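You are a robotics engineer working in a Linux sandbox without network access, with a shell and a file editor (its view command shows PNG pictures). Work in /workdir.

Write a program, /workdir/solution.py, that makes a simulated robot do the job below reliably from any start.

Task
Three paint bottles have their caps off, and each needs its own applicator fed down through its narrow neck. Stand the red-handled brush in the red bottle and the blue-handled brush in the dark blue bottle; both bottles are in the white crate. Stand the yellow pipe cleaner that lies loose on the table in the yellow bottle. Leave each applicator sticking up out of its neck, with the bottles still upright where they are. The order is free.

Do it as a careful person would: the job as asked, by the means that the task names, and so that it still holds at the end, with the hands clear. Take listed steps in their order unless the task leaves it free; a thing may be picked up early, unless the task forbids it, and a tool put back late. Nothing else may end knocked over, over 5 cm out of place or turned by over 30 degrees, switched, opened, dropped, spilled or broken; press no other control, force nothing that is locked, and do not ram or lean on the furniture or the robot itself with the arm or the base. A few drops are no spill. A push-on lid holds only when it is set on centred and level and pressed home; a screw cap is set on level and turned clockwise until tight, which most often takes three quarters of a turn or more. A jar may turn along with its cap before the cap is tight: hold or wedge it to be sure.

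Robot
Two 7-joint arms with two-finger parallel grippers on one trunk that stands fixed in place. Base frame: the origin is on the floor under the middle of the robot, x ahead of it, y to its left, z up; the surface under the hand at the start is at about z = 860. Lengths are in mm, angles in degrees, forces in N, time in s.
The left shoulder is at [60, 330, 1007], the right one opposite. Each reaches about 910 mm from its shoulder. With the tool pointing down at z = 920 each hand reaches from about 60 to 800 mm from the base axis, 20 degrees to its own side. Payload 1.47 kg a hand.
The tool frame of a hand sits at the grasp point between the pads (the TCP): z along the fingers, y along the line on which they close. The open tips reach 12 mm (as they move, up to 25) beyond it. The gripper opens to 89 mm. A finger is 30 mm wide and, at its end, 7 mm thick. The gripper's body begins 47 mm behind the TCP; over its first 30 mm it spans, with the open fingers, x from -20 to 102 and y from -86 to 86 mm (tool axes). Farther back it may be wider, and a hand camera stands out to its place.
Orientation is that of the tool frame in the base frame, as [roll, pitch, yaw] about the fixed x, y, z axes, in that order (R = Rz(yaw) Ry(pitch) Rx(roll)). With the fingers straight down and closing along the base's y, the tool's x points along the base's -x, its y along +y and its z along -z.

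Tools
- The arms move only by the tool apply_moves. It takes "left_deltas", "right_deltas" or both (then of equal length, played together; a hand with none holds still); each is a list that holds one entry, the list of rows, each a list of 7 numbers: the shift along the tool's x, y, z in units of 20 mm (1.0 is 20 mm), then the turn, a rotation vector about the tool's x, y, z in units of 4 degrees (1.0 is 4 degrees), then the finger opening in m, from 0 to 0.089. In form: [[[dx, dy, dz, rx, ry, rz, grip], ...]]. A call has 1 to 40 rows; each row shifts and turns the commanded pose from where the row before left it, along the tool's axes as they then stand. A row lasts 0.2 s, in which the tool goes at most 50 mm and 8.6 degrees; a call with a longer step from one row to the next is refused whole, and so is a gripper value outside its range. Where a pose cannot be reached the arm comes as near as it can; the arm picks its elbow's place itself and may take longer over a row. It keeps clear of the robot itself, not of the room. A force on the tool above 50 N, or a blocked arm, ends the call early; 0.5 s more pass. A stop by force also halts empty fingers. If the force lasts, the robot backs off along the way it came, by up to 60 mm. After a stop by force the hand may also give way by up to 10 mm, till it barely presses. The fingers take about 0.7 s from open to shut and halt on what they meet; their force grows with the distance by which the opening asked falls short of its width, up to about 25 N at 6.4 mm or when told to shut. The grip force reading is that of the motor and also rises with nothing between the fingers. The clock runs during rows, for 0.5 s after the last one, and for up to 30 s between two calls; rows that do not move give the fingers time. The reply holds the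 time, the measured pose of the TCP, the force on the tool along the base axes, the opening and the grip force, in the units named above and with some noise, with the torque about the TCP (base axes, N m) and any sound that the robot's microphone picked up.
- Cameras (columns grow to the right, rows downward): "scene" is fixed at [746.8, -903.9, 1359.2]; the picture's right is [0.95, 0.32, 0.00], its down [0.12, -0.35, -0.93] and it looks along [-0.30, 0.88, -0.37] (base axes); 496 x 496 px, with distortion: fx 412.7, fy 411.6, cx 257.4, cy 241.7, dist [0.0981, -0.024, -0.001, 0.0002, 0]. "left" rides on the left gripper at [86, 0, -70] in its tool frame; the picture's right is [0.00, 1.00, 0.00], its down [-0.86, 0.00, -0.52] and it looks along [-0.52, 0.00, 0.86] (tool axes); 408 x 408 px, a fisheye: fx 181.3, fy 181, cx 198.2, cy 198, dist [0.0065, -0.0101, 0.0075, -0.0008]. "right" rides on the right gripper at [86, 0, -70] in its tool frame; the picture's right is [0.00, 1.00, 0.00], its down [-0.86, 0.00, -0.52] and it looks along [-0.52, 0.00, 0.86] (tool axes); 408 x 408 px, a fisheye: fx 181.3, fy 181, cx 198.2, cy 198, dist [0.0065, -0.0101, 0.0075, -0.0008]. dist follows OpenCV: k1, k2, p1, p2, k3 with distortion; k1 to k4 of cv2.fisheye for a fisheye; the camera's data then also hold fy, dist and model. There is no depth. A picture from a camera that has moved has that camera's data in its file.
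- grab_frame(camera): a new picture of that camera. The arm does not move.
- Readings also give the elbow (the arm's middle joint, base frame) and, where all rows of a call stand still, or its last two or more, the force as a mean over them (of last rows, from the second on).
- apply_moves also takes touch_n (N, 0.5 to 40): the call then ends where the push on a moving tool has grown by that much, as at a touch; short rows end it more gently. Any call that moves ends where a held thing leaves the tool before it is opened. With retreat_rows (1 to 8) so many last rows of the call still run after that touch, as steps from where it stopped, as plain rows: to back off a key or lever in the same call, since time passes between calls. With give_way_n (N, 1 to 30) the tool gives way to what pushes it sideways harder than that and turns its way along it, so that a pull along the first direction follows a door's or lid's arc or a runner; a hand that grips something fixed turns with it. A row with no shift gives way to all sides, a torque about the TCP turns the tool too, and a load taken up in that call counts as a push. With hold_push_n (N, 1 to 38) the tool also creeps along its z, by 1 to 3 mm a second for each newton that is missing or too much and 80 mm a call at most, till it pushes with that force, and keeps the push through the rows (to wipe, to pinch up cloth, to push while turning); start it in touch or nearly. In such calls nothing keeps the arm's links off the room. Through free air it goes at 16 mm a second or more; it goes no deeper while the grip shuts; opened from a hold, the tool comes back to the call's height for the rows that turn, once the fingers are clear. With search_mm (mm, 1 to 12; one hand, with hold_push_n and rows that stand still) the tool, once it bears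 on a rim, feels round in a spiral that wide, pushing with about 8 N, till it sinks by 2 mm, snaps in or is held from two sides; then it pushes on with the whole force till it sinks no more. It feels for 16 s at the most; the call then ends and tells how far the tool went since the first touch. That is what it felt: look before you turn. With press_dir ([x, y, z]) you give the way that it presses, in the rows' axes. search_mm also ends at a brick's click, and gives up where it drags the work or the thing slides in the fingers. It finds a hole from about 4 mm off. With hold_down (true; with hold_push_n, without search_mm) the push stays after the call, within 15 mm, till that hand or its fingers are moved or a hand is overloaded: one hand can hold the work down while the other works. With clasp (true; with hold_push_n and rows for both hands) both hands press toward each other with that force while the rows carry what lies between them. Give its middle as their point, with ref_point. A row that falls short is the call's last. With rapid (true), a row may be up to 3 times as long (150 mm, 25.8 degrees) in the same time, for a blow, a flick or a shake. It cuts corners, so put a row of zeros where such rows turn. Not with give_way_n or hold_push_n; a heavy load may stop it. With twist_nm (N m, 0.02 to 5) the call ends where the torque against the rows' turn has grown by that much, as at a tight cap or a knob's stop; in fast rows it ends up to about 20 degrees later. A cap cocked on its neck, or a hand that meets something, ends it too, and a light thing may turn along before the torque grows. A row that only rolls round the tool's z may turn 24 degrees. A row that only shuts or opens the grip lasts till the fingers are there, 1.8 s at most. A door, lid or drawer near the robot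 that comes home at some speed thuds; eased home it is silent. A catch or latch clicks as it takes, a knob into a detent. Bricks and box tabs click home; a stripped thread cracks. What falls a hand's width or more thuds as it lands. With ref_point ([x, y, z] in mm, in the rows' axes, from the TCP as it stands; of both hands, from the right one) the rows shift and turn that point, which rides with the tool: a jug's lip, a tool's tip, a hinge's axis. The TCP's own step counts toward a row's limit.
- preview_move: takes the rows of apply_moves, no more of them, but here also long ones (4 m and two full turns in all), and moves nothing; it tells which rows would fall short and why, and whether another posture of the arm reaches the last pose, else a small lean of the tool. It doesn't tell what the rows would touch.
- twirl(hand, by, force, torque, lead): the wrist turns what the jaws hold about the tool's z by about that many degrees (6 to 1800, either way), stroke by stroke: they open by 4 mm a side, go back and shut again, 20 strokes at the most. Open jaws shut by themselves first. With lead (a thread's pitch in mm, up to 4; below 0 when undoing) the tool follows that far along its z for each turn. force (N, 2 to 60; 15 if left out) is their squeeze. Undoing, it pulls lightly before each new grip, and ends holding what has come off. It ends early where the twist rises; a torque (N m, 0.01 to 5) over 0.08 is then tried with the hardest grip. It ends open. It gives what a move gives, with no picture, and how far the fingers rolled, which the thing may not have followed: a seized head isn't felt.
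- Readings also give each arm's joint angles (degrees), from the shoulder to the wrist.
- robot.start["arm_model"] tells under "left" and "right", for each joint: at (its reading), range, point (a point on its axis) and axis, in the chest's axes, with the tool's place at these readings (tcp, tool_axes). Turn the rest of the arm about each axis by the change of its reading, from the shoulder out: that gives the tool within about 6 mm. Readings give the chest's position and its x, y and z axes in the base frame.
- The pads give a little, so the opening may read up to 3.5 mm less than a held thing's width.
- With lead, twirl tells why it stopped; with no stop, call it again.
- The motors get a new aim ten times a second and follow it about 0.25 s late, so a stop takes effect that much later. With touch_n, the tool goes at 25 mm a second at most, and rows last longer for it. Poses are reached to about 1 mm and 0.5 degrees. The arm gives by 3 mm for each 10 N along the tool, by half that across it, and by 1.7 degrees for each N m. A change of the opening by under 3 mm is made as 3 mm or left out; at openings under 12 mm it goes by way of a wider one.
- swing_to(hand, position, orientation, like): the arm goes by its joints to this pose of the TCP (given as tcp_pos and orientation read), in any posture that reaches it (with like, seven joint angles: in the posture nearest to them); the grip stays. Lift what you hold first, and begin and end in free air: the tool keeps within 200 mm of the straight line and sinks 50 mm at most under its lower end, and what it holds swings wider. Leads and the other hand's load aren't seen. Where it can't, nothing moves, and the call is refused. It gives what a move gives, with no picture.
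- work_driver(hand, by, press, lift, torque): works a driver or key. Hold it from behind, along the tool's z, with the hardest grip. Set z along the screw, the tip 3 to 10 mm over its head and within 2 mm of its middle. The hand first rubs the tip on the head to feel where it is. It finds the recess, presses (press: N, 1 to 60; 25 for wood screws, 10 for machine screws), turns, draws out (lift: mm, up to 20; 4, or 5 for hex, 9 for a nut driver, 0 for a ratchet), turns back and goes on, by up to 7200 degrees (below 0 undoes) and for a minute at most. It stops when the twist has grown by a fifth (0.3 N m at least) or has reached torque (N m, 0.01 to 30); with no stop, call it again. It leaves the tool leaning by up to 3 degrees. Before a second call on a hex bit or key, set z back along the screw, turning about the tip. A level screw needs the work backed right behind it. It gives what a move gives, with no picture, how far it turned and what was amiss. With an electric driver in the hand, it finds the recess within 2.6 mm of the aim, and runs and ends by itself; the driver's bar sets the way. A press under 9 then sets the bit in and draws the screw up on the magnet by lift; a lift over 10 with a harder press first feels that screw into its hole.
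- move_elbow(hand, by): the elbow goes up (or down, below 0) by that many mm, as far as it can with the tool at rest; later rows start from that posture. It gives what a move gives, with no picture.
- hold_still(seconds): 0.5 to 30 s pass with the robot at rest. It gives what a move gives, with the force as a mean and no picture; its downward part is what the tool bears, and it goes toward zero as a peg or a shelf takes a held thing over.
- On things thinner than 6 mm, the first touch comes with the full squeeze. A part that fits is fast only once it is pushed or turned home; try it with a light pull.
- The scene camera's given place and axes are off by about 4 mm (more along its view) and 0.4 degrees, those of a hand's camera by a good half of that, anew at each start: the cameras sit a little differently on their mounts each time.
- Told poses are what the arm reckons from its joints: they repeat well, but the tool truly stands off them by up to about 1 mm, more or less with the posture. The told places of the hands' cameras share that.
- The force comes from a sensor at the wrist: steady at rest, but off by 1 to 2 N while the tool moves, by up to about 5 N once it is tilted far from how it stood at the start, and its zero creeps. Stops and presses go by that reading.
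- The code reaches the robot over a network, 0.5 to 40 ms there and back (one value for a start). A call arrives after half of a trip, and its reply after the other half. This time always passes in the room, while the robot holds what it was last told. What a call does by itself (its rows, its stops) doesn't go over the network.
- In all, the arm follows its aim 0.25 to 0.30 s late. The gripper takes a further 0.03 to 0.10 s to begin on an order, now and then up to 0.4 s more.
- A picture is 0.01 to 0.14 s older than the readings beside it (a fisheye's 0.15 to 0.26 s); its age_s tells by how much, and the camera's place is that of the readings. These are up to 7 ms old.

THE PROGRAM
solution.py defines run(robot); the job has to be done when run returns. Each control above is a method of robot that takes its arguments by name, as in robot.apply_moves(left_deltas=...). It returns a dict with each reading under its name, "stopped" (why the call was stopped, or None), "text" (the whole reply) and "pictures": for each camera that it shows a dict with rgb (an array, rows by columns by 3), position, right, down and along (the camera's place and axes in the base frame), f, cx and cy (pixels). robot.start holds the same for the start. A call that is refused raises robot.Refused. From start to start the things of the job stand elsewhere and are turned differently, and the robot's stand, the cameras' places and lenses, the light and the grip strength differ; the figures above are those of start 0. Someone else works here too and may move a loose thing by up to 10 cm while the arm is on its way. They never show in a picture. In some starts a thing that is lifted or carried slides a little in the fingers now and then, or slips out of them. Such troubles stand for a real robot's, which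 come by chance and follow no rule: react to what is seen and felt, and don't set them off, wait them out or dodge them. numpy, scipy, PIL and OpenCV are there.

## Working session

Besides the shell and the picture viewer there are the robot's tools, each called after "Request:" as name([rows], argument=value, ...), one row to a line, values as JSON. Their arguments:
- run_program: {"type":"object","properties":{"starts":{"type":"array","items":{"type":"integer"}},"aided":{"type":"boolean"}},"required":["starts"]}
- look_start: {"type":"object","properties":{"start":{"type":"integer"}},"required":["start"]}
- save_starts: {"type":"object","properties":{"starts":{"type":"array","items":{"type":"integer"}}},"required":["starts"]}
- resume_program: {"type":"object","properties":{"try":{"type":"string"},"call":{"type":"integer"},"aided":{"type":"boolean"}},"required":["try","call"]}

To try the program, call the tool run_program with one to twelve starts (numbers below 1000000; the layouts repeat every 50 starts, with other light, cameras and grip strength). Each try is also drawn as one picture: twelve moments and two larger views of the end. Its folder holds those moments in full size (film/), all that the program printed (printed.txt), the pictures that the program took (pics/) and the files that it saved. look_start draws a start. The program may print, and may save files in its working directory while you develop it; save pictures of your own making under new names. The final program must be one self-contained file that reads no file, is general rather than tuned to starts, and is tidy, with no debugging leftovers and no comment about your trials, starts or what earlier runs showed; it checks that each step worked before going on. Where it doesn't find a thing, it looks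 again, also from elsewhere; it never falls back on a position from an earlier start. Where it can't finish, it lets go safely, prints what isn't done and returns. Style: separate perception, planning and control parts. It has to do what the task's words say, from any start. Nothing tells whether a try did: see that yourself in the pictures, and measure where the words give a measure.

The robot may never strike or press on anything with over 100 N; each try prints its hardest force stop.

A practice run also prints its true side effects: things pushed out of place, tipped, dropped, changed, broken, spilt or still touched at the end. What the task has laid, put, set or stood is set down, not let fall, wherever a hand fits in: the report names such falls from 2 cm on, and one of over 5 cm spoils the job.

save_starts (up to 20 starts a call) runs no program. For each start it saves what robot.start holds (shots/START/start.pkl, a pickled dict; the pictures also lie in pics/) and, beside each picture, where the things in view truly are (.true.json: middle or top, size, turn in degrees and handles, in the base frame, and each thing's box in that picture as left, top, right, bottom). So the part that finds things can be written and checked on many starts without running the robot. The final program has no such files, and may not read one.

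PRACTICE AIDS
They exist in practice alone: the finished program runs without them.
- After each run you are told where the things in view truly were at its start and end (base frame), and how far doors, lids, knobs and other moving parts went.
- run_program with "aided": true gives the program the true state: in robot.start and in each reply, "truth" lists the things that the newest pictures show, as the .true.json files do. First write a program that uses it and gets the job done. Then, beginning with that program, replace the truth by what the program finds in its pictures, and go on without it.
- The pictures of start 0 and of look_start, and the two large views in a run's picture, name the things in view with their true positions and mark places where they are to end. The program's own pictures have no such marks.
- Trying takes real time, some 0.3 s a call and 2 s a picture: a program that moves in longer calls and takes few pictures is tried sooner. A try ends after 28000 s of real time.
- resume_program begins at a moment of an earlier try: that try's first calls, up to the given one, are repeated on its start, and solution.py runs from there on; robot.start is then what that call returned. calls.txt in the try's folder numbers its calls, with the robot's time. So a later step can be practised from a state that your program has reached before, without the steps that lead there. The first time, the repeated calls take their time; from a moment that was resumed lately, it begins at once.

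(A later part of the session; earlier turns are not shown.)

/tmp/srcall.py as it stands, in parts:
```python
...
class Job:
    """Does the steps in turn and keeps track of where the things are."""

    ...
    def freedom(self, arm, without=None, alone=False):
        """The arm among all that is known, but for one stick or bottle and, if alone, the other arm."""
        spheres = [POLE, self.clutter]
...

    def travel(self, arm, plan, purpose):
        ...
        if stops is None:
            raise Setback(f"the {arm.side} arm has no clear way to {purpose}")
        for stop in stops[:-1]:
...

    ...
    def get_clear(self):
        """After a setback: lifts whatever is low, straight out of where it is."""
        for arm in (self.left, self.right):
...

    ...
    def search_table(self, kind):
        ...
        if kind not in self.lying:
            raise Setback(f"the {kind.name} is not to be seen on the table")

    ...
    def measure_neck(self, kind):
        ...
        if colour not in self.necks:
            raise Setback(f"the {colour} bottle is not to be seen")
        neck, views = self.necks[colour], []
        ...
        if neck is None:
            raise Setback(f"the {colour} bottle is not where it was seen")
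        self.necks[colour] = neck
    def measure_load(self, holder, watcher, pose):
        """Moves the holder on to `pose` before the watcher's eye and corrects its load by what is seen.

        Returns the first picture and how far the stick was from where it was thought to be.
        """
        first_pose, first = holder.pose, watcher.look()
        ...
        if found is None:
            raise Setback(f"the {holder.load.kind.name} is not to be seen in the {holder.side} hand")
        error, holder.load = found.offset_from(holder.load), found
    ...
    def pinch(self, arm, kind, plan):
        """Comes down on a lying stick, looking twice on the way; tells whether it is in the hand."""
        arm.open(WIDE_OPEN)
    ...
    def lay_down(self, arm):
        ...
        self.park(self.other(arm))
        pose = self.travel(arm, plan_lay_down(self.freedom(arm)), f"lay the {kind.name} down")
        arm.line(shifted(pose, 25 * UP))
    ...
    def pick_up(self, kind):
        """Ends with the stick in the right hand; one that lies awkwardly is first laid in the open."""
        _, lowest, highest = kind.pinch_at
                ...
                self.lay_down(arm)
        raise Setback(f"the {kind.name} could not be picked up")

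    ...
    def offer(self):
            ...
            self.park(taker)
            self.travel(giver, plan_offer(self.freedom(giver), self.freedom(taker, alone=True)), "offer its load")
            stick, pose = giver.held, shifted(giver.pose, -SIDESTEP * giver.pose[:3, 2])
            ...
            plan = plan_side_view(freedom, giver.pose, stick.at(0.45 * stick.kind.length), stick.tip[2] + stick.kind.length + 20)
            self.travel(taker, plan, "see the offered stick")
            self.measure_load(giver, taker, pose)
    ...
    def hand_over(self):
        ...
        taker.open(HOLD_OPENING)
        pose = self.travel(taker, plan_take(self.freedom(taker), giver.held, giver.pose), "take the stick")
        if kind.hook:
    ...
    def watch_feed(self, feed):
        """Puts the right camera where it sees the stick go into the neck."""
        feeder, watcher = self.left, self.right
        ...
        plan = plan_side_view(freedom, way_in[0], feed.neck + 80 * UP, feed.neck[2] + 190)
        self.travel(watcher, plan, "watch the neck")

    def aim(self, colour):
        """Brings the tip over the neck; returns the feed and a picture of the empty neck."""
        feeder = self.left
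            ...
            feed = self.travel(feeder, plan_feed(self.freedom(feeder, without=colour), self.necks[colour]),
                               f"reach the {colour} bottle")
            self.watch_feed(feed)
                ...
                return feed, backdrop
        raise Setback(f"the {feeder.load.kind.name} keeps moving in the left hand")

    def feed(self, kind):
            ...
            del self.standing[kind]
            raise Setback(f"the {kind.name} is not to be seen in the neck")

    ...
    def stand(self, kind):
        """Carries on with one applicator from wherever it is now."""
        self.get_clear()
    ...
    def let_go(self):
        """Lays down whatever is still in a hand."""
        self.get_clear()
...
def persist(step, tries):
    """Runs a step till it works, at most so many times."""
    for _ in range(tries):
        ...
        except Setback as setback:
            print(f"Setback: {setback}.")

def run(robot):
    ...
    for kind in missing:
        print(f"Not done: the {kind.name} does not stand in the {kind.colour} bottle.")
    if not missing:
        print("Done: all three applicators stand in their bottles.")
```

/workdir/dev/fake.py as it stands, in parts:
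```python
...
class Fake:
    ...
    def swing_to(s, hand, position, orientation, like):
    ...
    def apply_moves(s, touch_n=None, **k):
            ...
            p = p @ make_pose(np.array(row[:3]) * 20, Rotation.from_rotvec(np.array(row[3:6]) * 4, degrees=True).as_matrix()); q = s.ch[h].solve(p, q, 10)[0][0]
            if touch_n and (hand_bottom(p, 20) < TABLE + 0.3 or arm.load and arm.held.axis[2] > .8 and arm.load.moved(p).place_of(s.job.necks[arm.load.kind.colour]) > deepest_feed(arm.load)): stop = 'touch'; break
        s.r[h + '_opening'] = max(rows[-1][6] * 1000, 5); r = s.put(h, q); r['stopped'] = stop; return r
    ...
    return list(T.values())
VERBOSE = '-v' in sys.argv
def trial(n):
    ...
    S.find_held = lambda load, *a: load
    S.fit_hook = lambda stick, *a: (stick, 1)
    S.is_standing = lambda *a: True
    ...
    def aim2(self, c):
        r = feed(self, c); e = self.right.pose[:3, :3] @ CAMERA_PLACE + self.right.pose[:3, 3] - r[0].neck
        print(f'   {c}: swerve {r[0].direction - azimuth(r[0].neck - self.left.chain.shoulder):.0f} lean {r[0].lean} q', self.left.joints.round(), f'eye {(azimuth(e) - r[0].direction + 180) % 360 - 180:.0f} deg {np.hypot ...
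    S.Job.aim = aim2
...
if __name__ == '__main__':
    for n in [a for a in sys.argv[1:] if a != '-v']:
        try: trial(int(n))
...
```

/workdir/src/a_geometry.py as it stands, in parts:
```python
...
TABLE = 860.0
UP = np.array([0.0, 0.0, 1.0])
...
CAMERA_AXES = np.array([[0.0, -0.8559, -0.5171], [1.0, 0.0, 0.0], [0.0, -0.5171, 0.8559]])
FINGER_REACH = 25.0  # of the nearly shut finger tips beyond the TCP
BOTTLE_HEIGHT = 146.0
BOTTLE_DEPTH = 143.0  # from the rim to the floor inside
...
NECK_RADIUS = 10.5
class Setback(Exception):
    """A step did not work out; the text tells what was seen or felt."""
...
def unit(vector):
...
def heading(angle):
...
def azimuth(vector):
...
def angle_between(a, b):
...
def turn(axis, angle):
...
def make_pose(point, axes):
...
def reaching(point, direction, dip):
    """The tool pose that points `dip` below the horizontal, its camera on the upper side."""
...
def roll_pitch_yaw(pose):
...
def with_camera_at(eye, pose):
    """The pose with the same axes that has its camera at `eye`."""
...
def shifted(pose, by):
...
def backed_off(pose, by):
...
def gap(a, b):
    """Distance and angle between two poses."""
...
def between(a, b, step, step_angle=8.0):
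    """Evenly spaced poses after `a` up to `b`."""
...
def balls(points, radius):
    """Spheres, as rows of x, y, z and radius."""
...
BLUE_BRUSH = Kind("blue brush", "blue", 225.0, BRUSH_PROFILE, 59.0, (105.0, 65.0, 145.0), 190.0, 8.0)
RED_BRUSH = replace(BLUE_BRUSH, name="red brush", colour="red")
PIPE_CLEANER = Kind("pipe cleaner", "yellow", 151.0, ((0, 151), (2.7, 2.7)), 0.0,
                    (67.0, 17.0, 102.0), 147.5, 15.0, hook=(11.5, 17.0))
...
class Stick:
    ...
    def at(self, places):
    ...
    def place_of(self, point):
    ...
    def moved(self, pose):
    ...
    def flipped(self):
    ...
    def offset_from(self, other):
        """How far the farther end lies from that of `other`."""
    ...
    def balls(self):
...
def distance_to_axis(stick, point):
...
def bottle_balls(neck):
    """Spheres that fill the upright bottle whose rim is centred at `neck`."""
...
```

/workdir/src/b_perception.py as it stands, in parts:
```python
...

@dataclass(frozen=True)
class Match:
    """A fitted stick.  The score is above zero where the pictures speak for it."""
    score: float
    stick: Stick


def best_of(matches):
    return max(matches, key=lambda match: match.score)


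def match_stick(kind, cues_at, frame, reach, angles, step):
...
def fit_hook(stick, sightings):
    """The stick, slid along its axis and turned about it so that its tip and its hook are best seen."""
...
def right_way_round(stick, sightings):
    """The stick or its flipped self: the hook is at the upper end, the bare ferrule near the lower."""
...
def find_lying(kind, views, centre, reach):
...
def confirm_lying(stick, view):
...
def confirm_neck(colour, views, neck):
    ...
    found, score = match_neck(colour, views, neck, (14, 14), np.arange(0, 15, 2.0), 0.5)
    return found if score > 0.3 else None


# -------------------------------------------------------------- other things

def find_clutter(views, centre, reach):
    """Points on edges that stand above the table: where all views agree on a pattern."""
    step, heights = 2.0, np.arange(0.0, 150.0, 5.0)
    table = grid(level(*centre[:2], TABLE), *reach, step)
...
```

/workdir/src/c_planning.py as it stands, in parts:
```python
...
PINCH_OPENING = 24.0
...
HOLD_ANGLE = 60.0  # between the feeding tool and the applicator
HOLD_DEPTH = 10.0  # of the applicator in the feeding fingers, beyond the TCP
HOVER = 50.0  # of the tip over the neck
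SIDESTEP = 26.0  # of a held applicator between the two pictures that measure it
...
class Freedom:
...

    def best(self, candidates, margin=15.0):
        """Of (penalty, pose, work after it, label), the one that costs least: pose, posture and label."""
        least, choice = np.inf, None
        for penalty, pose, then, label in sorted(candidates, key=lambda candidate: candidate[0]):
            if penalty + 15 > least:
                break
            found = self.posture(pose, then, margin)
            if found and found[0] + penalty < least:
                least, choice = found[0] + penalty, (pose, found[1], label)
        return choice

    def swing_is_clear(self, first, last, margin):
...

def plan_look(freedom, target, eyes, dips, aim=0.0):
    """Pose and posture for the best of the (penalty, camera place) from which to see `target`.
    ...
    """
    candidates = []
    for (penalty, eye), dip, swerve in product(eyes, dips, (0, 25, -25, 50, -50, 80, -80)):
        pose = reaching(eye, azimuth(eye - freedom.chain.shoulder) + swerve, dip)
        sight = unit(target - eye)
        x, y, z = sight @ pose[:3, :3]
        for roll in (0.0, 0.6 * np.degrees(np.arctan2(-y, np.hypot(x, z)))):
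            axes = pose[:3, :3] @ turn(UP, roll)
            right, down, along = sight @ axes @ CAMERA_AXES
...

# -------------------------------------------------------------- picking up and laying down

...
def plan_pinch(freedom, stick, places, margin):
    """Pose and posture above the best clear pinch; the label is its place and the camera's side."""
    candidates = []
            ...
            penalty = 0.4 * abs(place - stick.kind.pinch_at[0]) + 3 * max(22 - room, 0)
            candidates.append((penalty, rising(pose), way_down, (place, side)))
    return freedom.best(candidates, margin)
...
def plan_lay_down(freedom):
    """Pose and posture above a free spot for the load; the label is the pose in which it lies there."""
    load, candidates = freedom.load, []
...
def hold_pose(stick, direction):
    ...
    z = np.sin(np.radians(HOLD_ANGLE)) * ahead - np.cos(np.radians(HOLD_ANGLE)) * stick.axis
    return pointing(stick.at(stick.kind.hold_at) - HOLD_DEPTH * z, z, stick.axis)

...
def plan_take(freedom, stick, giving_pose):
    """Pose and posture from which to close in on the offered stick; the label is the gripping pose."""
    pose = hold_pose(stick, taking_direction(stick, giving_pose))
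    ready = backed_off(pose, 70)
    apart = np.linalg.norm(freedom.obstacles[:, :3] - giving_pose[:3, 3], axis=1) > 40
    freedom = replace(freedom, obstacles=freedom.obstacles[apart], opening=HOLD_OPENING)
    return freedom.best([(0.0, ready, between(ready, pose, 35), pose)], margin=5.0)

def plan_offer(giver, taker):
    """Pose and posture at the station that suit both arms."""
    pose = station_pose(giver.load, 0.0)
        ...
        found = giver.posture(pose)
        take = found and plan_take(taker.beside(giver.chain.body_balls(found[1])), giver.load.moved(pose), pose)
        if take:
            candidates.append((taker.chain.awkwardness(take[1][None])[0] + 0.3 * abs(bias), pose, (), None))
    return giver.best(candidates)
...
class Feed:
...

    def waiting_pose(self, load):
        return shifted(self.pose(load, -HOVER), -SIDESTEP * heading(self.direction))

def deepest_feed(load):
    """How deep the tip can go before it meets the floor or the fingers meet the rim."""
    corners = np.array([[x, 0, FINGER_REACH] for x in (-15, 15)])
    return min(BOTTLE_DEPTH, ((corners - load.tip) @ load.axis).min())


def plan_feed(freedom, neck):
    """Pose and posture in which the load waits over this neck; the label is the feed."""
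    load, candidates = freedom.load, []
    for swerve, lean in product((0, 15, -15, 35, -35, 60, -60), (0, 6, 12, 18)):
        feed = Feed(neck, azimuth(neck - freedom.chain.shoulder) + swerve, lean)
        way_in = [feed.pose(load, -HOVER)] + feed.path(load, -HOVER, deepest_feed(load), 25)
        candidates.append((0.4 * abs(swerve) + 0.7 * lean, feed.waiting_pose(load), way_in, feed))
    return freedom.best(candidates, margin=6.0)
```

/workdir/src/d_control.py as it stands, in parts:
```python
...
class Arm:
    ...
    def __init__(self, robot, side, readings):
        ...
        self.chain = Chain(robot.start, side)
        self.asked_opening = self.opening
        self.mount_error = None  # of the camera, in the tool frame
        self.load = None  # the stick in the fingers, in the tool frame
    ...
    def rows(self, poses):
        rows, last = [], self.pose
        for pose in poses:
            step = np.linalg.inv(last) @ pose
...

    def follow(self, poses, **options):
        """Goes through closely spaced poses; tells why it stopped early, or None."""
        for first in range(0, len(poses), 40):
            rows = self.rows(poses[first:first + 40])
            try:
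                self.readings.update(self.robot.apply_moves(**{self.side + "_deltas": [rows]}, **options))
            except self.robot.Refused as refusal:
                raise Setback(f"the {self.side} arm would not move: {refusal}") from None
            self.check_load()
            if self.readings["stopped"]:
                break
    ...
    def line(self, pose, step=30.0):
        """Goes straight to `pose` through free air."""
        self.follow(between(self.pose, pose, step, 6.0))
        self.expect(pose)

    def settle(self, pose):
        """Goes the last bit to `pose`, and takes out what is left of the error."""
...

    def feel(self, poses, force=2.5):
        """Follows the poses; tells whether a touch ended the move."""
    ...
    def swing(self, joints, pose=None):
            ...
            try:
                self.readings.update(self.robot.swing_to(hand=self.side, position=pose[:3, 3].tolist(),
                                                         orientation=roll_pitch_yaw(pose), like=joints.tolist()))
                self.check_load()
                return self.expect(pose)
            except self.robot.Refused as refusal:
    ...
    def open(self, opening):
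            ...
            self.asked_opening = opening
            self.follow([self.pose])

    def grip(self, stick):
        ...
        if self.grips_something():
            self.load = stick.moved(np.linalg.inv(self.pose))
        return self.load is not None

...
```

```bash
cd /workdir && python3 - <<'E'
p='src/c_planning.py'; s=open(p).read()
s=s.replace('''HOLD_DEPTH = 10.0  # of the applicator in the feeding fingers, beyond the TCP
''','')
s=s.replace('''    def best(self, candidates, margin=15.0):
        """Of (penalty, pose, work after it, label), the one that costs least: pose, posture and label."""
        least, choice = np.inf, None
        for penalty, pose, then, label in sorted(candidates, key=lambda candidate: candidate[0]):
            if penalty + 15 > least:
                break
            found = self.posture(pose, then, margin)
            if found and found[0] + penalty < least:
                least, choice = found[0] + penalty, (pose, found[1], label)
        return choice
''','''    def plans(self, candidates, margin=15.0):
        """Yields a plan for each (penalty, pose, work after it, label) that can be done, the best first."""
        waiting = []
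        for penalty, pose, then, label in sorted(candidates, key=lambda candidate: candidate[0]):
            while waiting and waiting[0].cost < penalty + 15:
                yield waiting.pop(0)
            if found := self.posture(pose, then, margin):
                waiting.append(Plan(penalty + found[0], pose, found[1], label))
                waiting.sort(key=lambda plan: plan.cost)
        yield from waiting
''')
s=s.replace('''@dataclass
class Freedom:''','''@dataclass(frozen=True)
class Plan:
    """Where an arm is to go.  The label tells what it is to do from there."""
    cost: float
    pose: np.ndarray
    joints: np.ndarray
    label: object


@dataclass
class Freedom:''')
a=s.index('def plan_look('); b=s.index('# -------------------------------------------------------------- picking up')
s=s[:a]+'''def plan_look(freedom, targets, eyes, dips):
    """Plans to see the targets from one of the (penalty, camera place), a little above the picture's middle."""
    candidates = []
    for (penalty, eye), dip, swerve in product(eyes, dips, (0, 25, -25, 50, -50, 80, -80)):
        pose = reaching(eye, azimuth(eye - freedom.chain.shoulder) + swerve, dip)
        sights = unit(np.atleast_2d(targets) - eye)
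        x, y, z = sights.mean(axis=0) @ pose[:3, :3]
        for roll in (0.0, 0.6 * np.degrees(np.arctan2(-y, np.hypot(x, z)))):
            axes = pose[:3, :3] @ turn(UP, roll)
            right, down, along = (sights @ axes @ CAMERA_AXES).T
            aside, above = np.degrees(np.arctan2([right, -down], along))
            off = np.hypot(aside, above - 12).max()
            if off < 40 and above.min() > -16:
                cost = penalty + 0.15 * abs(swerve) + 0.02 * off ** 2 + 0.1 * abs(roll)
                candidates.append((cost, with_camera_at(eye, make_pose(eye, axes)), (), None))
    return freedom.plans(candidates, margin=18.0)


def plan_side_view(freedom, tool, foot, top):
    """Plans to see an upright stick from `foot` to `top`, across the plane of the fingers that hold it."""
    angles = (45, 65, 90, 110, 125, 140, -45, -65, -90, -110, -125, -140)
    eyes = [(0.6 * abs(abs(angle) - 90) + 0.15 * (distance - 150) + 0.1 * lift,
             top + lift * UP + distance * heading(azimuth(tool[:3, 2]) + angle))
            for angle, distance, lift in product(angles, (150, 190, 230), (25, 60))]
    return plan_look(freedom, [foot, top], eyes, (5, 15, 28))


'''+s[b:]
s=s.replace('"""Pose and posture above the best clear pinch; the label is its place and the camera\'s side."""','"""Plans that end above a clear pinch; the label is the pinching pose."""')
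s=s.replace("candidates.append((penalty, rising(pose), way_down, (place, side)))","candidates.append((penalty, rising(pose), way_down, pose))")
s=s.replace('"""Pose and posture above a free spot for the load; the label is the pose in which it lies there."""','"""Plans that end above a free spot for the load; the label is the pose in which it lies there."""')
s=s.replace("stick.at(stick.kind.hold_at) - HOLD_DEPTH * z","stick.at(stick.kind.hold_at) - stick.kind.hold_depth * z")
s=s.replace('"""Pose and posture from which to close in on the offered stick; the label is the gripping pose."""','"""Plans from which to close in on the offered stick; the label is the direction in which to do so."""')
s=s.replace('''    pose = hold_pose(stick, taking_direction(stick, giving_pose))
    ready = backed_off(pose, 70)
    apart''','''    candidates = []
    for swerve in (0, 10, -10):
        direction = taking_direction(stick, giving_pose) + swerve
        pose = hold_pose(stick, direction)
        ready = backed_off(pose, 70)
        candidates.append((2.0 * abs(swerve), ready, between(ready, pose, 35), direction))
    apart''')
s=s.replace('''    freedom = replace(freedom, obstacles=freedom.obstacles[apart], opening=HOLD_OPENING)
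    return freedom.best([(0.0, ready, between(ready, pose, 35), pose)], margin=5.0)''','''    return replace(freedom, obstacles=freedom.obstacles[apart], opening=HOLD_OPENING).plans(candidates, margin=5.0)''')
s=s.replace('"""Pose and posture at the station that suit both arms."""','"""Plans to hold the load at the station in a way that suits both arms."""')
s=s.replace('''        take = found and plan_take(taker.beside(giver.chain.body_balls(found[1])), giver.load.moved(pose), pose)
        if take:
            candidates.append((taker.chain.awkwardness(take[1][None])[0] + 0.3 * abs(bias), pose, (), None))''','''        takes = plan_take(taker.beside(giver.chain.body_balls(found[1])), giver.load.moved(pose), pose) if found else ()
        candidates += [(take.cost + 0.3 * abs(bias), pose, (), None) for take in islice(takes, 1)]''')
a=s.index('def deepest_feed(')
s=s[:a]+'''def deepest_feed(load):
    """How deep the tip can go with the fingers still clear of the rim."""
    corners = np.array([[x, 0, FINGER_REACH] for x in (-15, 15)])
    return ((corners - load.tip) @ load.axis).min() - 1.0


def plan_feed(freedom, neck):
    """Plans that end with the load waiting over this neck; the label is the feed."""
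    load, candidates = freedom.load, []
    for swerve, lean in product((0, 15, -15, 35, -35, 60, -60), (0, 6, 12, 18)):
        feed = Feed(neck, azimuth(neck - freedom.chain.shoulder) + swerve, lean)
        candidates.append((0.4 * abs(swerve) + 0.7 * lean, feed.waiting_pose(load), feed.way_in(load, 25), feed))
    return freedom.plans(candidates, margin=6.0)
'''
s=s.replace('''    def waiting_pose(self, load):''','''    def way_in(self, load, step):
        return [self.pose(load, -HOVER)] + self.path(load, -HOVER, min(deepest_feed(load), BOTTLE_DEPTH), step)

    def waiting_pose(self, load):''')
s=s.replace('.best(','.plans(')
open(p,'w').write(s)

p='src/d_control.py'; s=open(p).read()
s=s.replace('''        self.asked_opening = self.opening
''','''        self.asked_pose, self.asked_opening = self.pose, self.opening
        self.gripped_at = None  # the opening as the fingers shut on the load
''')
s=s.replace('''        rows, last = [], self.pose
''','''        rows, last = [], self.asked_pose
''')
s=s.replace('''            rows = self.rows(poses[first:first + 40])
            try:
                self.readings.update(self.robot.apply_moves(**{self.side + "_deltas": [rows]}, **options))
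            except self.robot.Refused as refusal:
                raise Setback(f"the {self.side} arm would not move: {refusal}") from None
            self.check_load()
''','''            part = poses[first:first + 40]
            try:
                self.note(self.robot.apply_moves(**{self.side + "_deltas": [self.rows(part)]}, **options), part[-1])
            except self.robot.Refused as refusal:
                raise Setback(f"the {self.side} arm would not move: {refusal}") from None
''')
s=s.replace('''    def follow(self''','''    def note(self, reply, pose):
        """Takes in the reply to a move toward `pose`."""
        self.readings.update(reply)
        distance, angle = gap(self.pose, pose)
        self.asked_pose = self.pose if reply["stopped"] or distance > 2.5 or angle > 1 else pose
        self.check_load()

    def follow(self''')
s=s.replace("self.follow(between(self.pose, pose, step, 6.0))","self.follow(between(self.asked_pose, pose, step, 6.0))")
a=s.index('    def settle('); b=s.index('    def feel(')
s=s[:a]+s[b:]
s=s.replace('''                self.readings.update(self.robot.swing_to(hand=self.side, position=pose[:3, 3].tolist(),
                                                         orientation=roll_pitch_yaw(pose), like=joints.tolist()))
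                self.check_load()
''','''                self.note(self.robot.swing_to(hand=self.side, position=pose[:3, 3].tolist(),
                                              orientation=roll_pitch_yaw(pose), like=joints.tolist()), pose)
''')
s=s.replace("self.follow([self.pose])","self.follow([self.asked_pose])")
s=s.replace('''            self.load = stick.moved(np.linalg.inv(self.pose))
''','''            self.load, self.gripped_at = stick.moved(np.linalg.inv(self.pose)), self.opening
''')
open(p,'w').write(s)
E
cat > src/e_job.py <<'E'


# ============================================================== the job

WIDE_OPEN = 89.0
KINDS = (BLUE_BRUSH, RED_BRUSH, PIPE_CLEANER)  # the far bottle first, so that no brush is in the way

# Areas to search, as centre and reach, and sets of camera places that overlook them.
FRONT = ((400.0, 0.0), (270.0, 380.0))
BACK = ((820.0, 50.0), (170.0, 250.0))
FRONT_EYES = (((380, 220), (450, 160), (380, 100), (520, 160)),
              ((330, 150), (440, 300), (590, 250), (580, 110)))
BACK_EYES = (((720, 150), (770, 60), (720, -30)),
             ((780, 220), (820, 120), (800, 20), (740, -110)))


class Job:
    """Does the steps in turn and keeps track of where the things are."""

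    def __init__(self, robot):
        readings = dict(robot.start)
        self.left, self.right = Arm(robot, "left", readings), Arm(robot, "right", readings)
        self.lying = {}  # sticks on the table, by kind
        self.standing = {}  # sticks in their bottles, by kind
        self.necks = {}  # centres of the rims, by colour
        self.measured = None  # the colour of the neck that is known exactly
        self.clutter = np.zeros((0, 4))

    # ---------------------------------------------------------- getting about

    def other(self, arm):
        return self.right if arm is self.left else self.left

    def freedom(self, arm, without=None, alone=False):
        """The arm among all that is known, but for one stick or bottle and, if alone, the other arm."""
        spheres = [POLE, self.clutter]
        spheres += [bottle_balls(neck) for colour, neck in self.necks.items() if colour != without]
        spheres += [stick.balls() for kind, stick in self.lying.items() if kind != without]
        spheres += [stick.balls() + [0, 0, 0, 10] for stick in self.standing.values()]
        other = self.other(arm)
        if not alone:
            spheres.append(other.chain.body_balls(other.joints))
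        return Freedom(arm.chain, arm.joints, np.vstack(spheres), arm.asked_opening, arm.load)

    def reach(self, arm, plans):
        """Swings the arm to the best plan to which there is a clear way; returns that plan, or None."""
        freedom, other = self.freedom(arm), self.other(arm)
        if other.load:
            freedom = freedom.beside(other.held.balls())
        for plan in islice(plans, 25):
            if stops := freedom.route(plan.joints):
                for stop in stops[:-1]:
                    arm.swing(stop)
                arm.swing(plan.joints, plan.pose)
                return plan
        return None

    def travel(self, arm, plans, purpose):
        """Like `reach`, where it has to work; returns the plan's label."""
        plan = self.reach(arm, plans)
        if plan is None:
            raise Setback(f"the {arm.side} arm has no clear way to {purpose}")
        return plan.label

    def park(self, arm):
        side = np.sign(arm.chain.shoulder[1])
        if side * arm.pose[1, 3] < 450:
            candidates = [(shift + lift, reaching([330, side * (470 + shift), TABLE + 340 + lift], 20 * side, 75), (), None)
                          for shift, lift in product((0, 80), (0, 60))]
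            self.travel(arm, self.freedom(arm).plans(candidates), "rest")

    def get_clear(self):
        """After a setback: lifts whatever is low, straight out of where it is."""
        for arm in (self.left, self.right):
            if not arm.grips_something():
                arm.load = None
            bottom = min(hand_bottom(arm.pose, arm.opening), arm.held.tip[2] if arm.load else np.inf)
            way = arm.held.axis if arm.load and arm.held.axis[2] > 0.8 else UP
            if bottom < SKYLINE + 15:
                arm.line(shifted(arm.pose, (SKYLINE + 25 - bottom) * way), 15)

    # ---------------------------------------------------------- finding things

    def survey(self, eyes):
        """Pictures of the front of the table, a list for each empty hand."""
        views = {arm: [] for arm in (self.left, self.right) if not arm.load}
        for (x, y), arm in product(eyes, views):
            arm.open(WIDE_OPEN)
            side = np.sign(arm.chain.shoulder[1])
            eye = np.array([x, side * y + 50, TABLE + 340])
            pose = with_camera_at(eye, reaching(eye, -20 * side, 75))
            if self.reach(arm, self.freedom(arm).plans([(0.0, pose, (), None)])):
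                views[arm].append(arm.look())
        return [taken for taken in views.values() if taken]

    def search_table(self, enough):
        """Finds what lies on the table, the yellow bottle and what stands in the way, till `enough()`."""
        held = [arm.load.kind for arm in (self.left, self.right) if arm.load]
        views = []
        for eyes in FRONT_EYES:
            groups = self.survey(eyes)
            views += sum(groups, [])
            if groups:
                self.lying = {kind: stick for kind in KINDS if kind not in (*self.standing, *held)
                              and (stick := find_lying(kind, views, *FRONT))}
                neck = find_neck("yellow", views, *FRONT)
                if neck is not None and PIPE_CLEANER not in self.standing:
                    self.necks["yellow"] = neck
                self.clutter = columns(np.vstack([find_clutter(group, *FRONT) for group in groups]), self.necks.values())
            if enough():
                return

    def search_crate(self, arm, colour):
        views = []
        for eyes in BACK_EYES:
            for x, y in eyes:
                eye = np.array([x, y, TABLE + 370.0])
                if self.reach(arm, plan_look(self.freedom(arm), eye + [110, 0, -220], [(0.0, eye)], (35, 50))):
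                    views.append(arm.look())
            for wanted in ("blue", "red"):
                neck = find_neck(wanted, views, *BACK) if views and wanted not in self.necks else None
                if neck is not None:
                    self.necks[wanted] = neck
            if colour in self.necks:
                return

    def locate(self, kind):
        """Sees to it that the stick's place on the table is known."""
        if kind not in self.lying:
            self.search_table(lambda: kind in self.lying and "yellow" in self.necks)
        if kind not in self.lying:
            raise Setback(f"the {kind.name} is not to be seen on the table")

    def measure_neck(self, colour):
        """Looks down the neck from close by, if it can with the hand that is going to feed it."""
        arm = self.right if self.left.load else self.left
        self.park(self.other(arm))
        arm.open(WIDE_OPEN)
        if colour == "yellow" and colour not in self.necks:
            self.search_table(lambda: colour in self.necks)
            self.park(self.other(arm))
        elif colour not in self.necks:
            self.search_crate(arm, colour)
        if colour not in self.necks:
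            raise Setback(f"the {colour} bottle is not to be seen")
        neck, views = self.necks[colour], []
        back = azimuth(arm.chain.shoulder - neck)
        for offset in (55 * heading(back + 60), 55 * heading(back - 60), 5 * heading(back)):
            eyes = [(shift + lift, neck + offset + shift * heading(back) + (180 + lift) * UP)
                    for shift, lift in product((0, 20, 45), (0, 40))]
            if self.reach(arm, plan_look(self.freedom(arm), neck, eyes, (30, 45, 60))):
                views.append(arm.look())
        neck = confirm_neck(colour, views, self.necks.pop(colour)) if views else None
        if neck is None:
            raise Setback(f"the {colour} bottle is not where it was seen")
        self.necks[colour], self.measured = neck, colour

    def measure_load(self, holder, watcher, pose, slide):
        """Moves the holder on to `pose` before the watcher's eye and corrects its load by what is seen.

        The stick may have slid by as much as `slide`.  Returns the two sightings.
        """
        first = watcher.look(), holder.pose
        holder.line(pose, 13)
        second = watcher.look(), holder.pose
        found = find_held(holder.load, [first, second], [second[0], first[0]], slide)
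        if found is None:
            raise Setback(f"the {holder.load.kind.name} is not to be seen in the {holder.side} hand")
        holder.load = found
        return [first, second]

    # ---------------------------------------------------------- picking up

    def pinch(self, arm, kind, pose):
        """Comes down on a lying stick, looking twice on the way; tells whether it is in the hand."""
        known, view = self.lying.pop(kind), arm.look()
        stick = find_lying(kind, [view], known.at(kind.length / 2), (130, 130))
        if not stick or min(stick.offset_from(known), stick.flipped().offset_from(known)) > kind.dyed_from + 20:
            return False
        arm.open(PINCH_OPENING)
        blocked = arm.feel(between(arm.pose, shifted(pose, 30 * UP), 5.0), 4.0)
        stick = None if blocked else confirm_lying(known, arm.look())
        if stick:
            pose = pinch_pose(stick, stick.place_of(pose[:3, 3]), np.sign(pose[:3, 0] @ stick.axis))
            arm.line(shifted(pose, 14 * UP), 12)
            near = shifted(pose, 3 * UP)
            arm.feel(between(arm.pose, near, 3.0) + between(near, shifted(pose, -3 * UP), 0.75))
            if arm.pose[2, 3] > near[2, 3] or not arm.grip(stick):
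                arm.open(PINCH_OPENING)
        arm.line(rising(arm.pose))
        return arm.load is not None

    def lay_down(self, arm):
        kind = arm.load.kind
        self.park(self.other(arm))
        pose = self.travel(arm, plan_lay_down(self.freedom(arm)), f"lay the {kind.name} down")
        near = shifted(pose, 15 * UP)
        arm.feel(between(arm.pose, near, 5.0) + between(near, pose, 1.5))
        if arm.pose[2, 3] > pose[2, 3] + 20:
            self.clutter = np.vstack([self.clutter, arm.held.balls()])
            raise Setback(f"something is in the way of laying the {kind.name} down")
        arm.open(PINCH_OPENING + 6)
        arm.line(rising(arm.pose))

    def pick_up(self, kind):
        """Ends with the stick in the right hand; one that lies awkwardly is first laid in the open."""
        _, lowest, highest = kind.pinch_at
        anywhere = np.arange(15, kind.length - 5, 8.0)
        for _ in range(6):
            self.locate(kind)
            for arm, places, margin in ((self.right, np.arange(lowest, highest + 1, 5.0), 6.0),
                                        (self.right, anywhere, 3.0), (self.left, anywhere, 3.0)):
                self.park(self.other(arm))
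                arm.open(WIDE_OPEN)
                freedom = replace(self.freedom(arm, without=kind), opening=PINCH_OPENING)
                if plan := self.reach(arm, plan_pinch(freedom, self.lying[kind], places, margin)):
                    break
            else:
                del self.lying[kind]
                raise Setback(f"no hand can reach the {kind.name}")
            if self.pinch(arm, kind, plan.label):
                if places is not anywhere:
                    return
                self.lay_down(arm)
        raise Setback(f"the {kind.name} could not be picked up")

    # ---------------------------------------------------------- handing over

    def offer(self):
        """The right hand holds the stick upright at the station; returns the left one's sightings of it."""
        giver, taker = self.right, self.left
        kind = giver.load.kind
        taker.open(WIDE_OPEN)
        for _ in range(3):
            self.park(taker)
            self.travel(giver, plan_offer(self.freedom(giver), self.freedom(taker, alone=True)), "offer its load")
            pose = backed_off(giver.pose, SIDESTEP)
            stick = giver.load.moved(backed_off(giver.pose, SIDESTEP / 2))
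            freedom = self.freedom(taker).beside(stick.balls() + [0, 0, 0, SIDESTEP / 2])
            self.travel(taker, plan_side_view(freedom, pose, stick.tip, stick.at(kind.length + 10)), "see the offered stick")
            sightings = self.measure_load(giver, taker, pose, kind.dyed_from + 30)
            giver.load = right_way_round(giver.load, sightings)
            if not 5 < giver.load.place_of(FINGER_REACH * UP) < kind.hold_at - 40:
                self.lay_down(giver)
                raise Setback(f"the {kind.name} sits too far along in the right hand to be handed over")
            if angle_between(giver.held.axis, UP) < 12 and any(plan_take(self.freedom(taker), giver.held, giver.pose)):
                return sightings
        raise Setback(f"the {kind.name} keeps turning in the right hand")

    def face_offer(self, sightings):
        """Brings the left hand before the offered stick, in line with its hook; returns the direction."""
        giver, taker = self.right, self.left
        for _ in range(3):
            direction = self.travel(taker, plan_take(self.freedom(taker), giver.held, giver.pose), "take the stick")
            if giver.load.kind.hook:
                sightings.append((taker.look(), giver.pose))
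                giver.load = fit_hook(giver.load, sightings).stick
            if abs((taking_direction(giver.held, giver.pose) - direction + 90) % 180 - 90) < 13:
                return direction
        raise Setback(f"the hook of the {giver.load.kind.name} is not clear to see")

    def hand_over(self):
        giver, taker = self.right, self.left
        sightings = self.offer()
        taker.open(HOLD_OPENING)
        direction = self.face_offer(sightings)
        pose = hold_pose(giver.held, direction)
        taker.line(backed_off(pose, 40), 15)
        taker.line(pose, 12)
        giver.check_load()
        stick = giver.held
        if not taker.grip(stick):
            taker.open(HOLD_OPENING)
            taker.line(backed_off(pose, 70))
            raise Setback(f"the left hand missed the {stick.kind.name}")
        giver.open(HOLD_OPENING)
        giver.line(backed_off(giver.pose, 90))
        taker.check_load()

    # ---------------------------------------------------------- feeding

    def watch_feed(self, feed):
        """Puts the right camera where it sees the stick go into the neck."""
        feeder, watcher = self.left, self.right
        poses = feed.way_in(feeder.load, 60)
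        postures = feeder.chain.track(feeder.joints, poses + [backed_off(poses[-1], 90)])
        freedom = self.freedom(watcher).beside(feeder.held.balls(), feeder.load.moved(poses[0]).balls(),
                                               *map(feeder.chain.body_balls, [] if postures is None else postures))
        self.travel(watcher, plan_side_view(freedom, poses[0], feed.neck, feed.neck + 160 * UP), "watch the neck")

    def aim(self, colour):
        """Brings the tip over the neck; returns the feed and a picture of the empty neck."""
        feeder = self.left
        for _ in range(4):
            self.park(self.right)
            feed = self.travel(feeder, plan_feed(self.freedom(feeder, without=colour), self.necks[colour]),
                               f"reach the {colour} bottle")
            self.watch_feed(feed)
            expected = feeder.load
            views = [view for view, _ in self.measure_load(feeder, self.right, feed.pose(expected, -HOVER), 35)]
            if not is_in_place(colour, views, feed.neck):
                self.measured = None
                raise Setback(f"the {colour} bottle is no longer to be seen where it was")
            if feeder.load.offset_from(expected) < 18:
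                feeder.line(feed.pose(feeder.load, -HOVER), 12)
                return feed, views[0]
        raise Setback(f"the {feeder.load.kind.name} keeps moving in the left hand")

    def enter(self, feed, backdrop):
        """Puts the tip through the neck."""
        feeder, name = self.left, self.left.load.kind.name
        feeder.line(feed.pose(feeder.load, -20), 10)
        if feeder.feel(feed.path(feeder.load, -20, 30, 2.5)):
            self.measured = None
            raise Setback(f"the {name} met something at the neck")
        seen = find_held(feeder.load, [(self.right.look(), feeder.pose)], [backdrop])
        if seen and distance_to_axis(seen.moved(feeder.pose), feed.neck) > NECK_RADIUS:
            self.measured = None
            raise Setback(f"the {name} went past the neck")

    def lower(self, feed):
        """Goes down till the tip touches the floor or the fingers are just over the rim."""
        feeder, load = self.left, self.left.load
        last = min(deepest_feed(load), BOTTLE_DEPTH + 15)
        slow = min(last, BOTTLE_DEPTH) - 12
        touched = feeder.feel(feed.path(load, 30, slow, 5.0) + feed.path(load, slow, last, 1.0))
        depth = feeder.held.place_of(feed.neck)
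        if depth < slow - 5 or (not touched and last == BOTTLE_DEPTH + 15):
            raise Setback(f"the {load.kind.name} found no floor where it should, at a depth of {depth:.0f} mm")
        if touched:
            feeder.line(shifted(feeder.pose, 1.5 * UP))

    def feed(self, kind):
        feeder, watcher = self.left, self.right
        feed, backdrop = self.aim(kind.colour)
        if deepest_feed(feeder.load) < BOTTLE_DEPTH - 20 or feeder.opening > feeder.gripped_at + 1.5:
            self.lay_down(feeder)
            raise Setback(f"the {kind.name} sits badly in the left hand")
        self.enter(feed, backdrop)
        self.lower(feed)
        self.standing[kind] = feeder.held
        feeder.open(55.0)
        feeder.line(backed_off(feeder.pose, 90), 15)
        if not is_standing(kind, feed.neck, watcher.look(), backdrop):
            del self.standing[kind]
            raise Setback(f"the {kind.name} is not to be seen in the neck")

    # ---------------------------------------------------------- all of it

    def stand(self, kind):
        """Carries on with one applicator from wherever it is now."""
        self.get_clear()
        if not (self.left.load or self.right.load):
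            self.locate(kind)
        if self.measured != kind.colour:
            self.measure_neck(kind.colour)
        if not (self.left.load or self.right.load):
            self.pick_up(kind)
        if not self.left.load:
            self.hand_over()
        self.feed(kind)

    def let_go(self):
        """Lays down whatever is still in a hand."""
        self.get_clear()
        for arm in (self.left, self.right):
            if arm.load:
                self.lay_down(arm)

    def rest(self):
        self.get_clear()
        for arm in (self.right, self.left):
            self.park(arm)


def persist(step, tries):
    """Runs a step till it works, at most so many times."""
    for _ in range(tries):
        try:
            return step()
        except Setback as setback:
            print(f"Setback: {setback}.")


def run(robot):
    job = Job(robot)
    for kind in KINDS:
        for _ in range(2):
            if kind not in job.standing:
                persist(lambda: job.stand(kind), 4)
                persist(job.let_go, 3)
    persist(job.rest, 3)
    missing = [kind for kind in KINDS if kind not in job.standing]
    for kind in missing:
        print(f"Not done: the {kind.name} does not stand in the {kind.colour} bottle.")
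    if not missing:
        print("Done: all three applicators stand in their bottles.")
E
python3 - <<'E'
p='/workdir/src/b_perception.py'; s=open(p).read()
s=s.replace('''# -------------------------------------------------------------- other things
''','''# -------------------------------------------------------------- other things
''').replace('''    return found if score > 0.3 else None

''','''    return found if score > 0.3 else None


def is_in_place(colour, views, neck):
    """Whether views from the side show the bottle about where it was measured."""
    return match_neck(colour, views, neck, (12, 12), [neck[2] - TABLE - BOTTLE_HEIGHT], 1.0)[1] > 0.2

''',1)
open(p,'w').write(s)
p='/workdir/dev/fake.py'; s=open(p).read()
s=s.replace("S.fit_hook = lambda stick, *a: (stick, 1)","S.fit_hook = lambda stick, *a: Match(1, stick)\n    S.right_way_round = lambda stick, *a: stick\n    S.is_in_place = lambda *a: True")
s=s.replace("> deepest_feed(arm.load))","> BOTTLE_DEPTH)")
s=s.replace("print(f'   {c}: swerve","(VERBOSE or c == 'yellow' or SHOW) and print(f'   {c}: swerve").replace("VERBOSE = '-v' in sys.argv","VERBOSE = '-v' in sys.argv; SHOW = '-s' in sys.argv").replace("if a != '-v'","if a[0] != '-'")
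open(p,'w').write(s)
E
(python3 dev/fake.py -s 3 6 2 5 0 > /tmp/fake_a.txt 2>&1 & python3 dev/fake.py -s 16 26 36 12 28 > /tmp/fake_b.txt 2>&1; wait); cat /tmp/fake_a.txt /tmp/fake_b.txt | cut -c1-170
```

```text
start 3
   blue: swerve 0 lean 6 q [18. 30. -0. 64. -0. 20.  0.] eye -110 deg 190 [ 25.  26.  -1.  96.  13. -18.   4.]
   red: swerve 0 lean 6 q [22. 22.  0. 77. -0. 15.  0.] eye -110 deg 190 [ 24.  15.  -0. 113.  10. -24.   6.]
   yellow: swerve 0 lean 0 q [ 61. -37.   0. 141.  -0.  17.   0.] eye -110 deg 190 [131. -39.   1. 147. -56. 123. 125.]
Done: all three applicators stand in their bottles.
   124 moves, joint travel 3932, top 1352, 19s
start 6
   blue: swerve 0 lean 6 q [18. 30.  0. 64. -0. 20.  0.] eye -110 deg 190 [ 25.  26.  -1.  96.  13. -18.   5.]
   red: swerve 0 lean 6 q [22. 22.  0. 77. -0. 15.  0.] eye -110 deg 190 [ 24.  15.  -0. 113.  10. -24.   6.]
   yellow: swerve 0 lean 0 q [ 66. -46.   0. 145.  -0.  20.   0.] eye -90 deg 150 [133. -40.   1. 148. -55. 126. 126.]
Done: all three applicators stand in their bottles.
   123 moves, joint travel 3898, top 1352, 18s
start 2
   blue: swerve 0 lean 6 q [15. 26. -0. 70.  0. 18. -0.] eye -110 deg 190 [ 30.  31.  -5.  89.   5. -15.  14.]
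   red: swerve 0 lean 6 q [18. 18. -0. 83.  0. 14. -0.] eye -90 deg 150 [ 11.  37.   0.  62.  63.  60. -84.]
   yellow: swerve 0 lean 0 q [ 59. -14.   0. 122.  -0.  11.   0.] eye -65 deg 150 [ -43.  -35.   -1.  145.   58.  119. -138.]
Done: all three applicators stand in their bottles.
   131 moves, joint travel 3899, top 1315, 18s
start 5
   blue: swerve 0 lean 12 q [20. 40. -0. 53.  0. 15. -0.] eye -90 deg 150 [ 14.  42.   0.  58.  50.  31. -45.]
   red: swerve 0 lean 6 q [23. 42.  0. 45.  0. 27. -0.] eye -90 deg 150 [  3.  39.   0.  59.  62.  60. -83.]
   yellow: swerve 0 lean 0 q [ 35. -16.   0. 125.  -0.  12.   0.] eye -90 deg 150 [ 28. -23.  -0. 157.  -0. -29.   0.]
Done: all three applicators stand in their bottles.
   124 moves, joint travel 3612, top 1352, 16s
start 0
   blue: swerve 0 lean 6 q [21. 35.  0. 56. -0. 23.  0.] eye -110 deg 190 [ 22.  22.  -1. 102.  11. -20.   6.]
   red: swerve 0 lean 6 q [25. 26.  0. 70. -0. 18.  0.] eye -110 deg 190 [ 21.  11.   0. 118.  10. -25.   6.]
   yellow: swerve 0 lean 0 q [ 70. -23.   0. 130.  -0.  13.   0.] eye -90 deg 190 [150. -49.  10. 151. -36. 143. 145.]
Done: all three applicators stand in their bottles.
   132 moves, joint travel 3822, top 1402, 14s
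start 16
   blue: swerve 0 lean 6 q [14. 43. -0. 44.  0. 27. -0.] eye -110 deg 190 [27. 42. -6. 72. -2. -8. 23.]
   red: swerve 0 lean 6 q [17. 29. -0. 65.  0. 19. -0.] eye -110 deg 190 [ 27.  28.  -2.  94.  11. -17.   7.]
lay down pipe cleaner right
   yellow: swerve 0 lean 0 q [ 61. -31.  -0. 136.   0.  14.  -0.] eye -110 deg 190 [130. -41.   1. 149. -54. 128. 127.]
Done: all three applicators stand in their bottles.
   152 moves, joint travel 4493, top 1333, 21s
start 26
   blue: swerve 0 lean 6 q [21. 35. -0. 56. -0. 23. -0.] eye -110 deg 190 [ 22.  22.  -1. 102.  11. -20.   6.]
   red: swerve 0 lean 6 q [25. 27. -0. 70. -0. 18. -0.] eye -110 deg 190 [ 21.  11.   0. 118.  10. -25.   6.]
   yellow: swerve 0 lean 0 q [ 68. -16.   0. 124.  -0.  12.   0.] eye -65 deg 190 [ -89.  -48.   -4.  150.   37.  145. -149.]
Done: all three applicators stand in their bottles.
   127 moves, joint travel 3851, top 1317, 18s
start 36
lay down blue brush right
   blue: swerve 0 lean 6 q [18. 30. -0. 64. -0. 20.  0.] eye -110 deg 190 [ 25.  26.  -1.  96.  13. -18.   5.]
   red: swerve 0 lean 6 q [22. 22.  0. 77. -0. 15.  0.] eye -110 deg 190 [ 24.  15.  -0. 113.  10. -24.   6.]
   yellow: swerve 0 lean 0 q [ 57. -17.   0. 125.  -0.  12.   0.] eye -90 deg 150 [ -33.  -58.   -2.  153.   58.  105. -123.]
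Done: all three applicators stand in their bottles.
   144 moves, joint travel 4228, top 1352, 18s
start 12
   blue: swerve 0 lean 12 q [17. 35.  0. 62.  0. 11. -0.] eye -110 deg 190 [ 26.  36.  -7.  81.   1. -12.  20.]
   red: swerve 0 lean 6 q [20. 34.  0. 57.  0. 22. -0.] eye -110 deg 190 [ 23.  24.  -1. 100.  12. -19.   6.]
   yellow: swerve 0 lean 0 q [ 57.  -4.   0. 113.  -0.  12.   0.] eye -90 deg 150 [ -46.  -58.   -1.  154.   59.  101. -115.]
Done: all three applicators stand in their bottles.
   130 moves, joint travel 3890, top 1315, 18s
start 28
   blue: swerve 0 lean 6 q [18. 30. -0. 64. -0. 20. -0.] eye -110 deg 190 [ 26.  26.  -1.  96.  13. -18.   5.]
   red: swerve 0 lean 6 q [22. 22. -0. 77. -0. 15. -0.] eye -110 deg 190 [ 24.  15.  -0. 113.  10. -23.   6.]
   yellow: swerve 0 lean 0 q [ 68. -46.   0. 145.  -0.  20.   0.] eye -90 deg 150 [139. -41.   1. 149. -54. 127. 126.]
Done: all three applicators stand in their bottles.
   129 moves, joint travel 4010, top 1352, 14s
```

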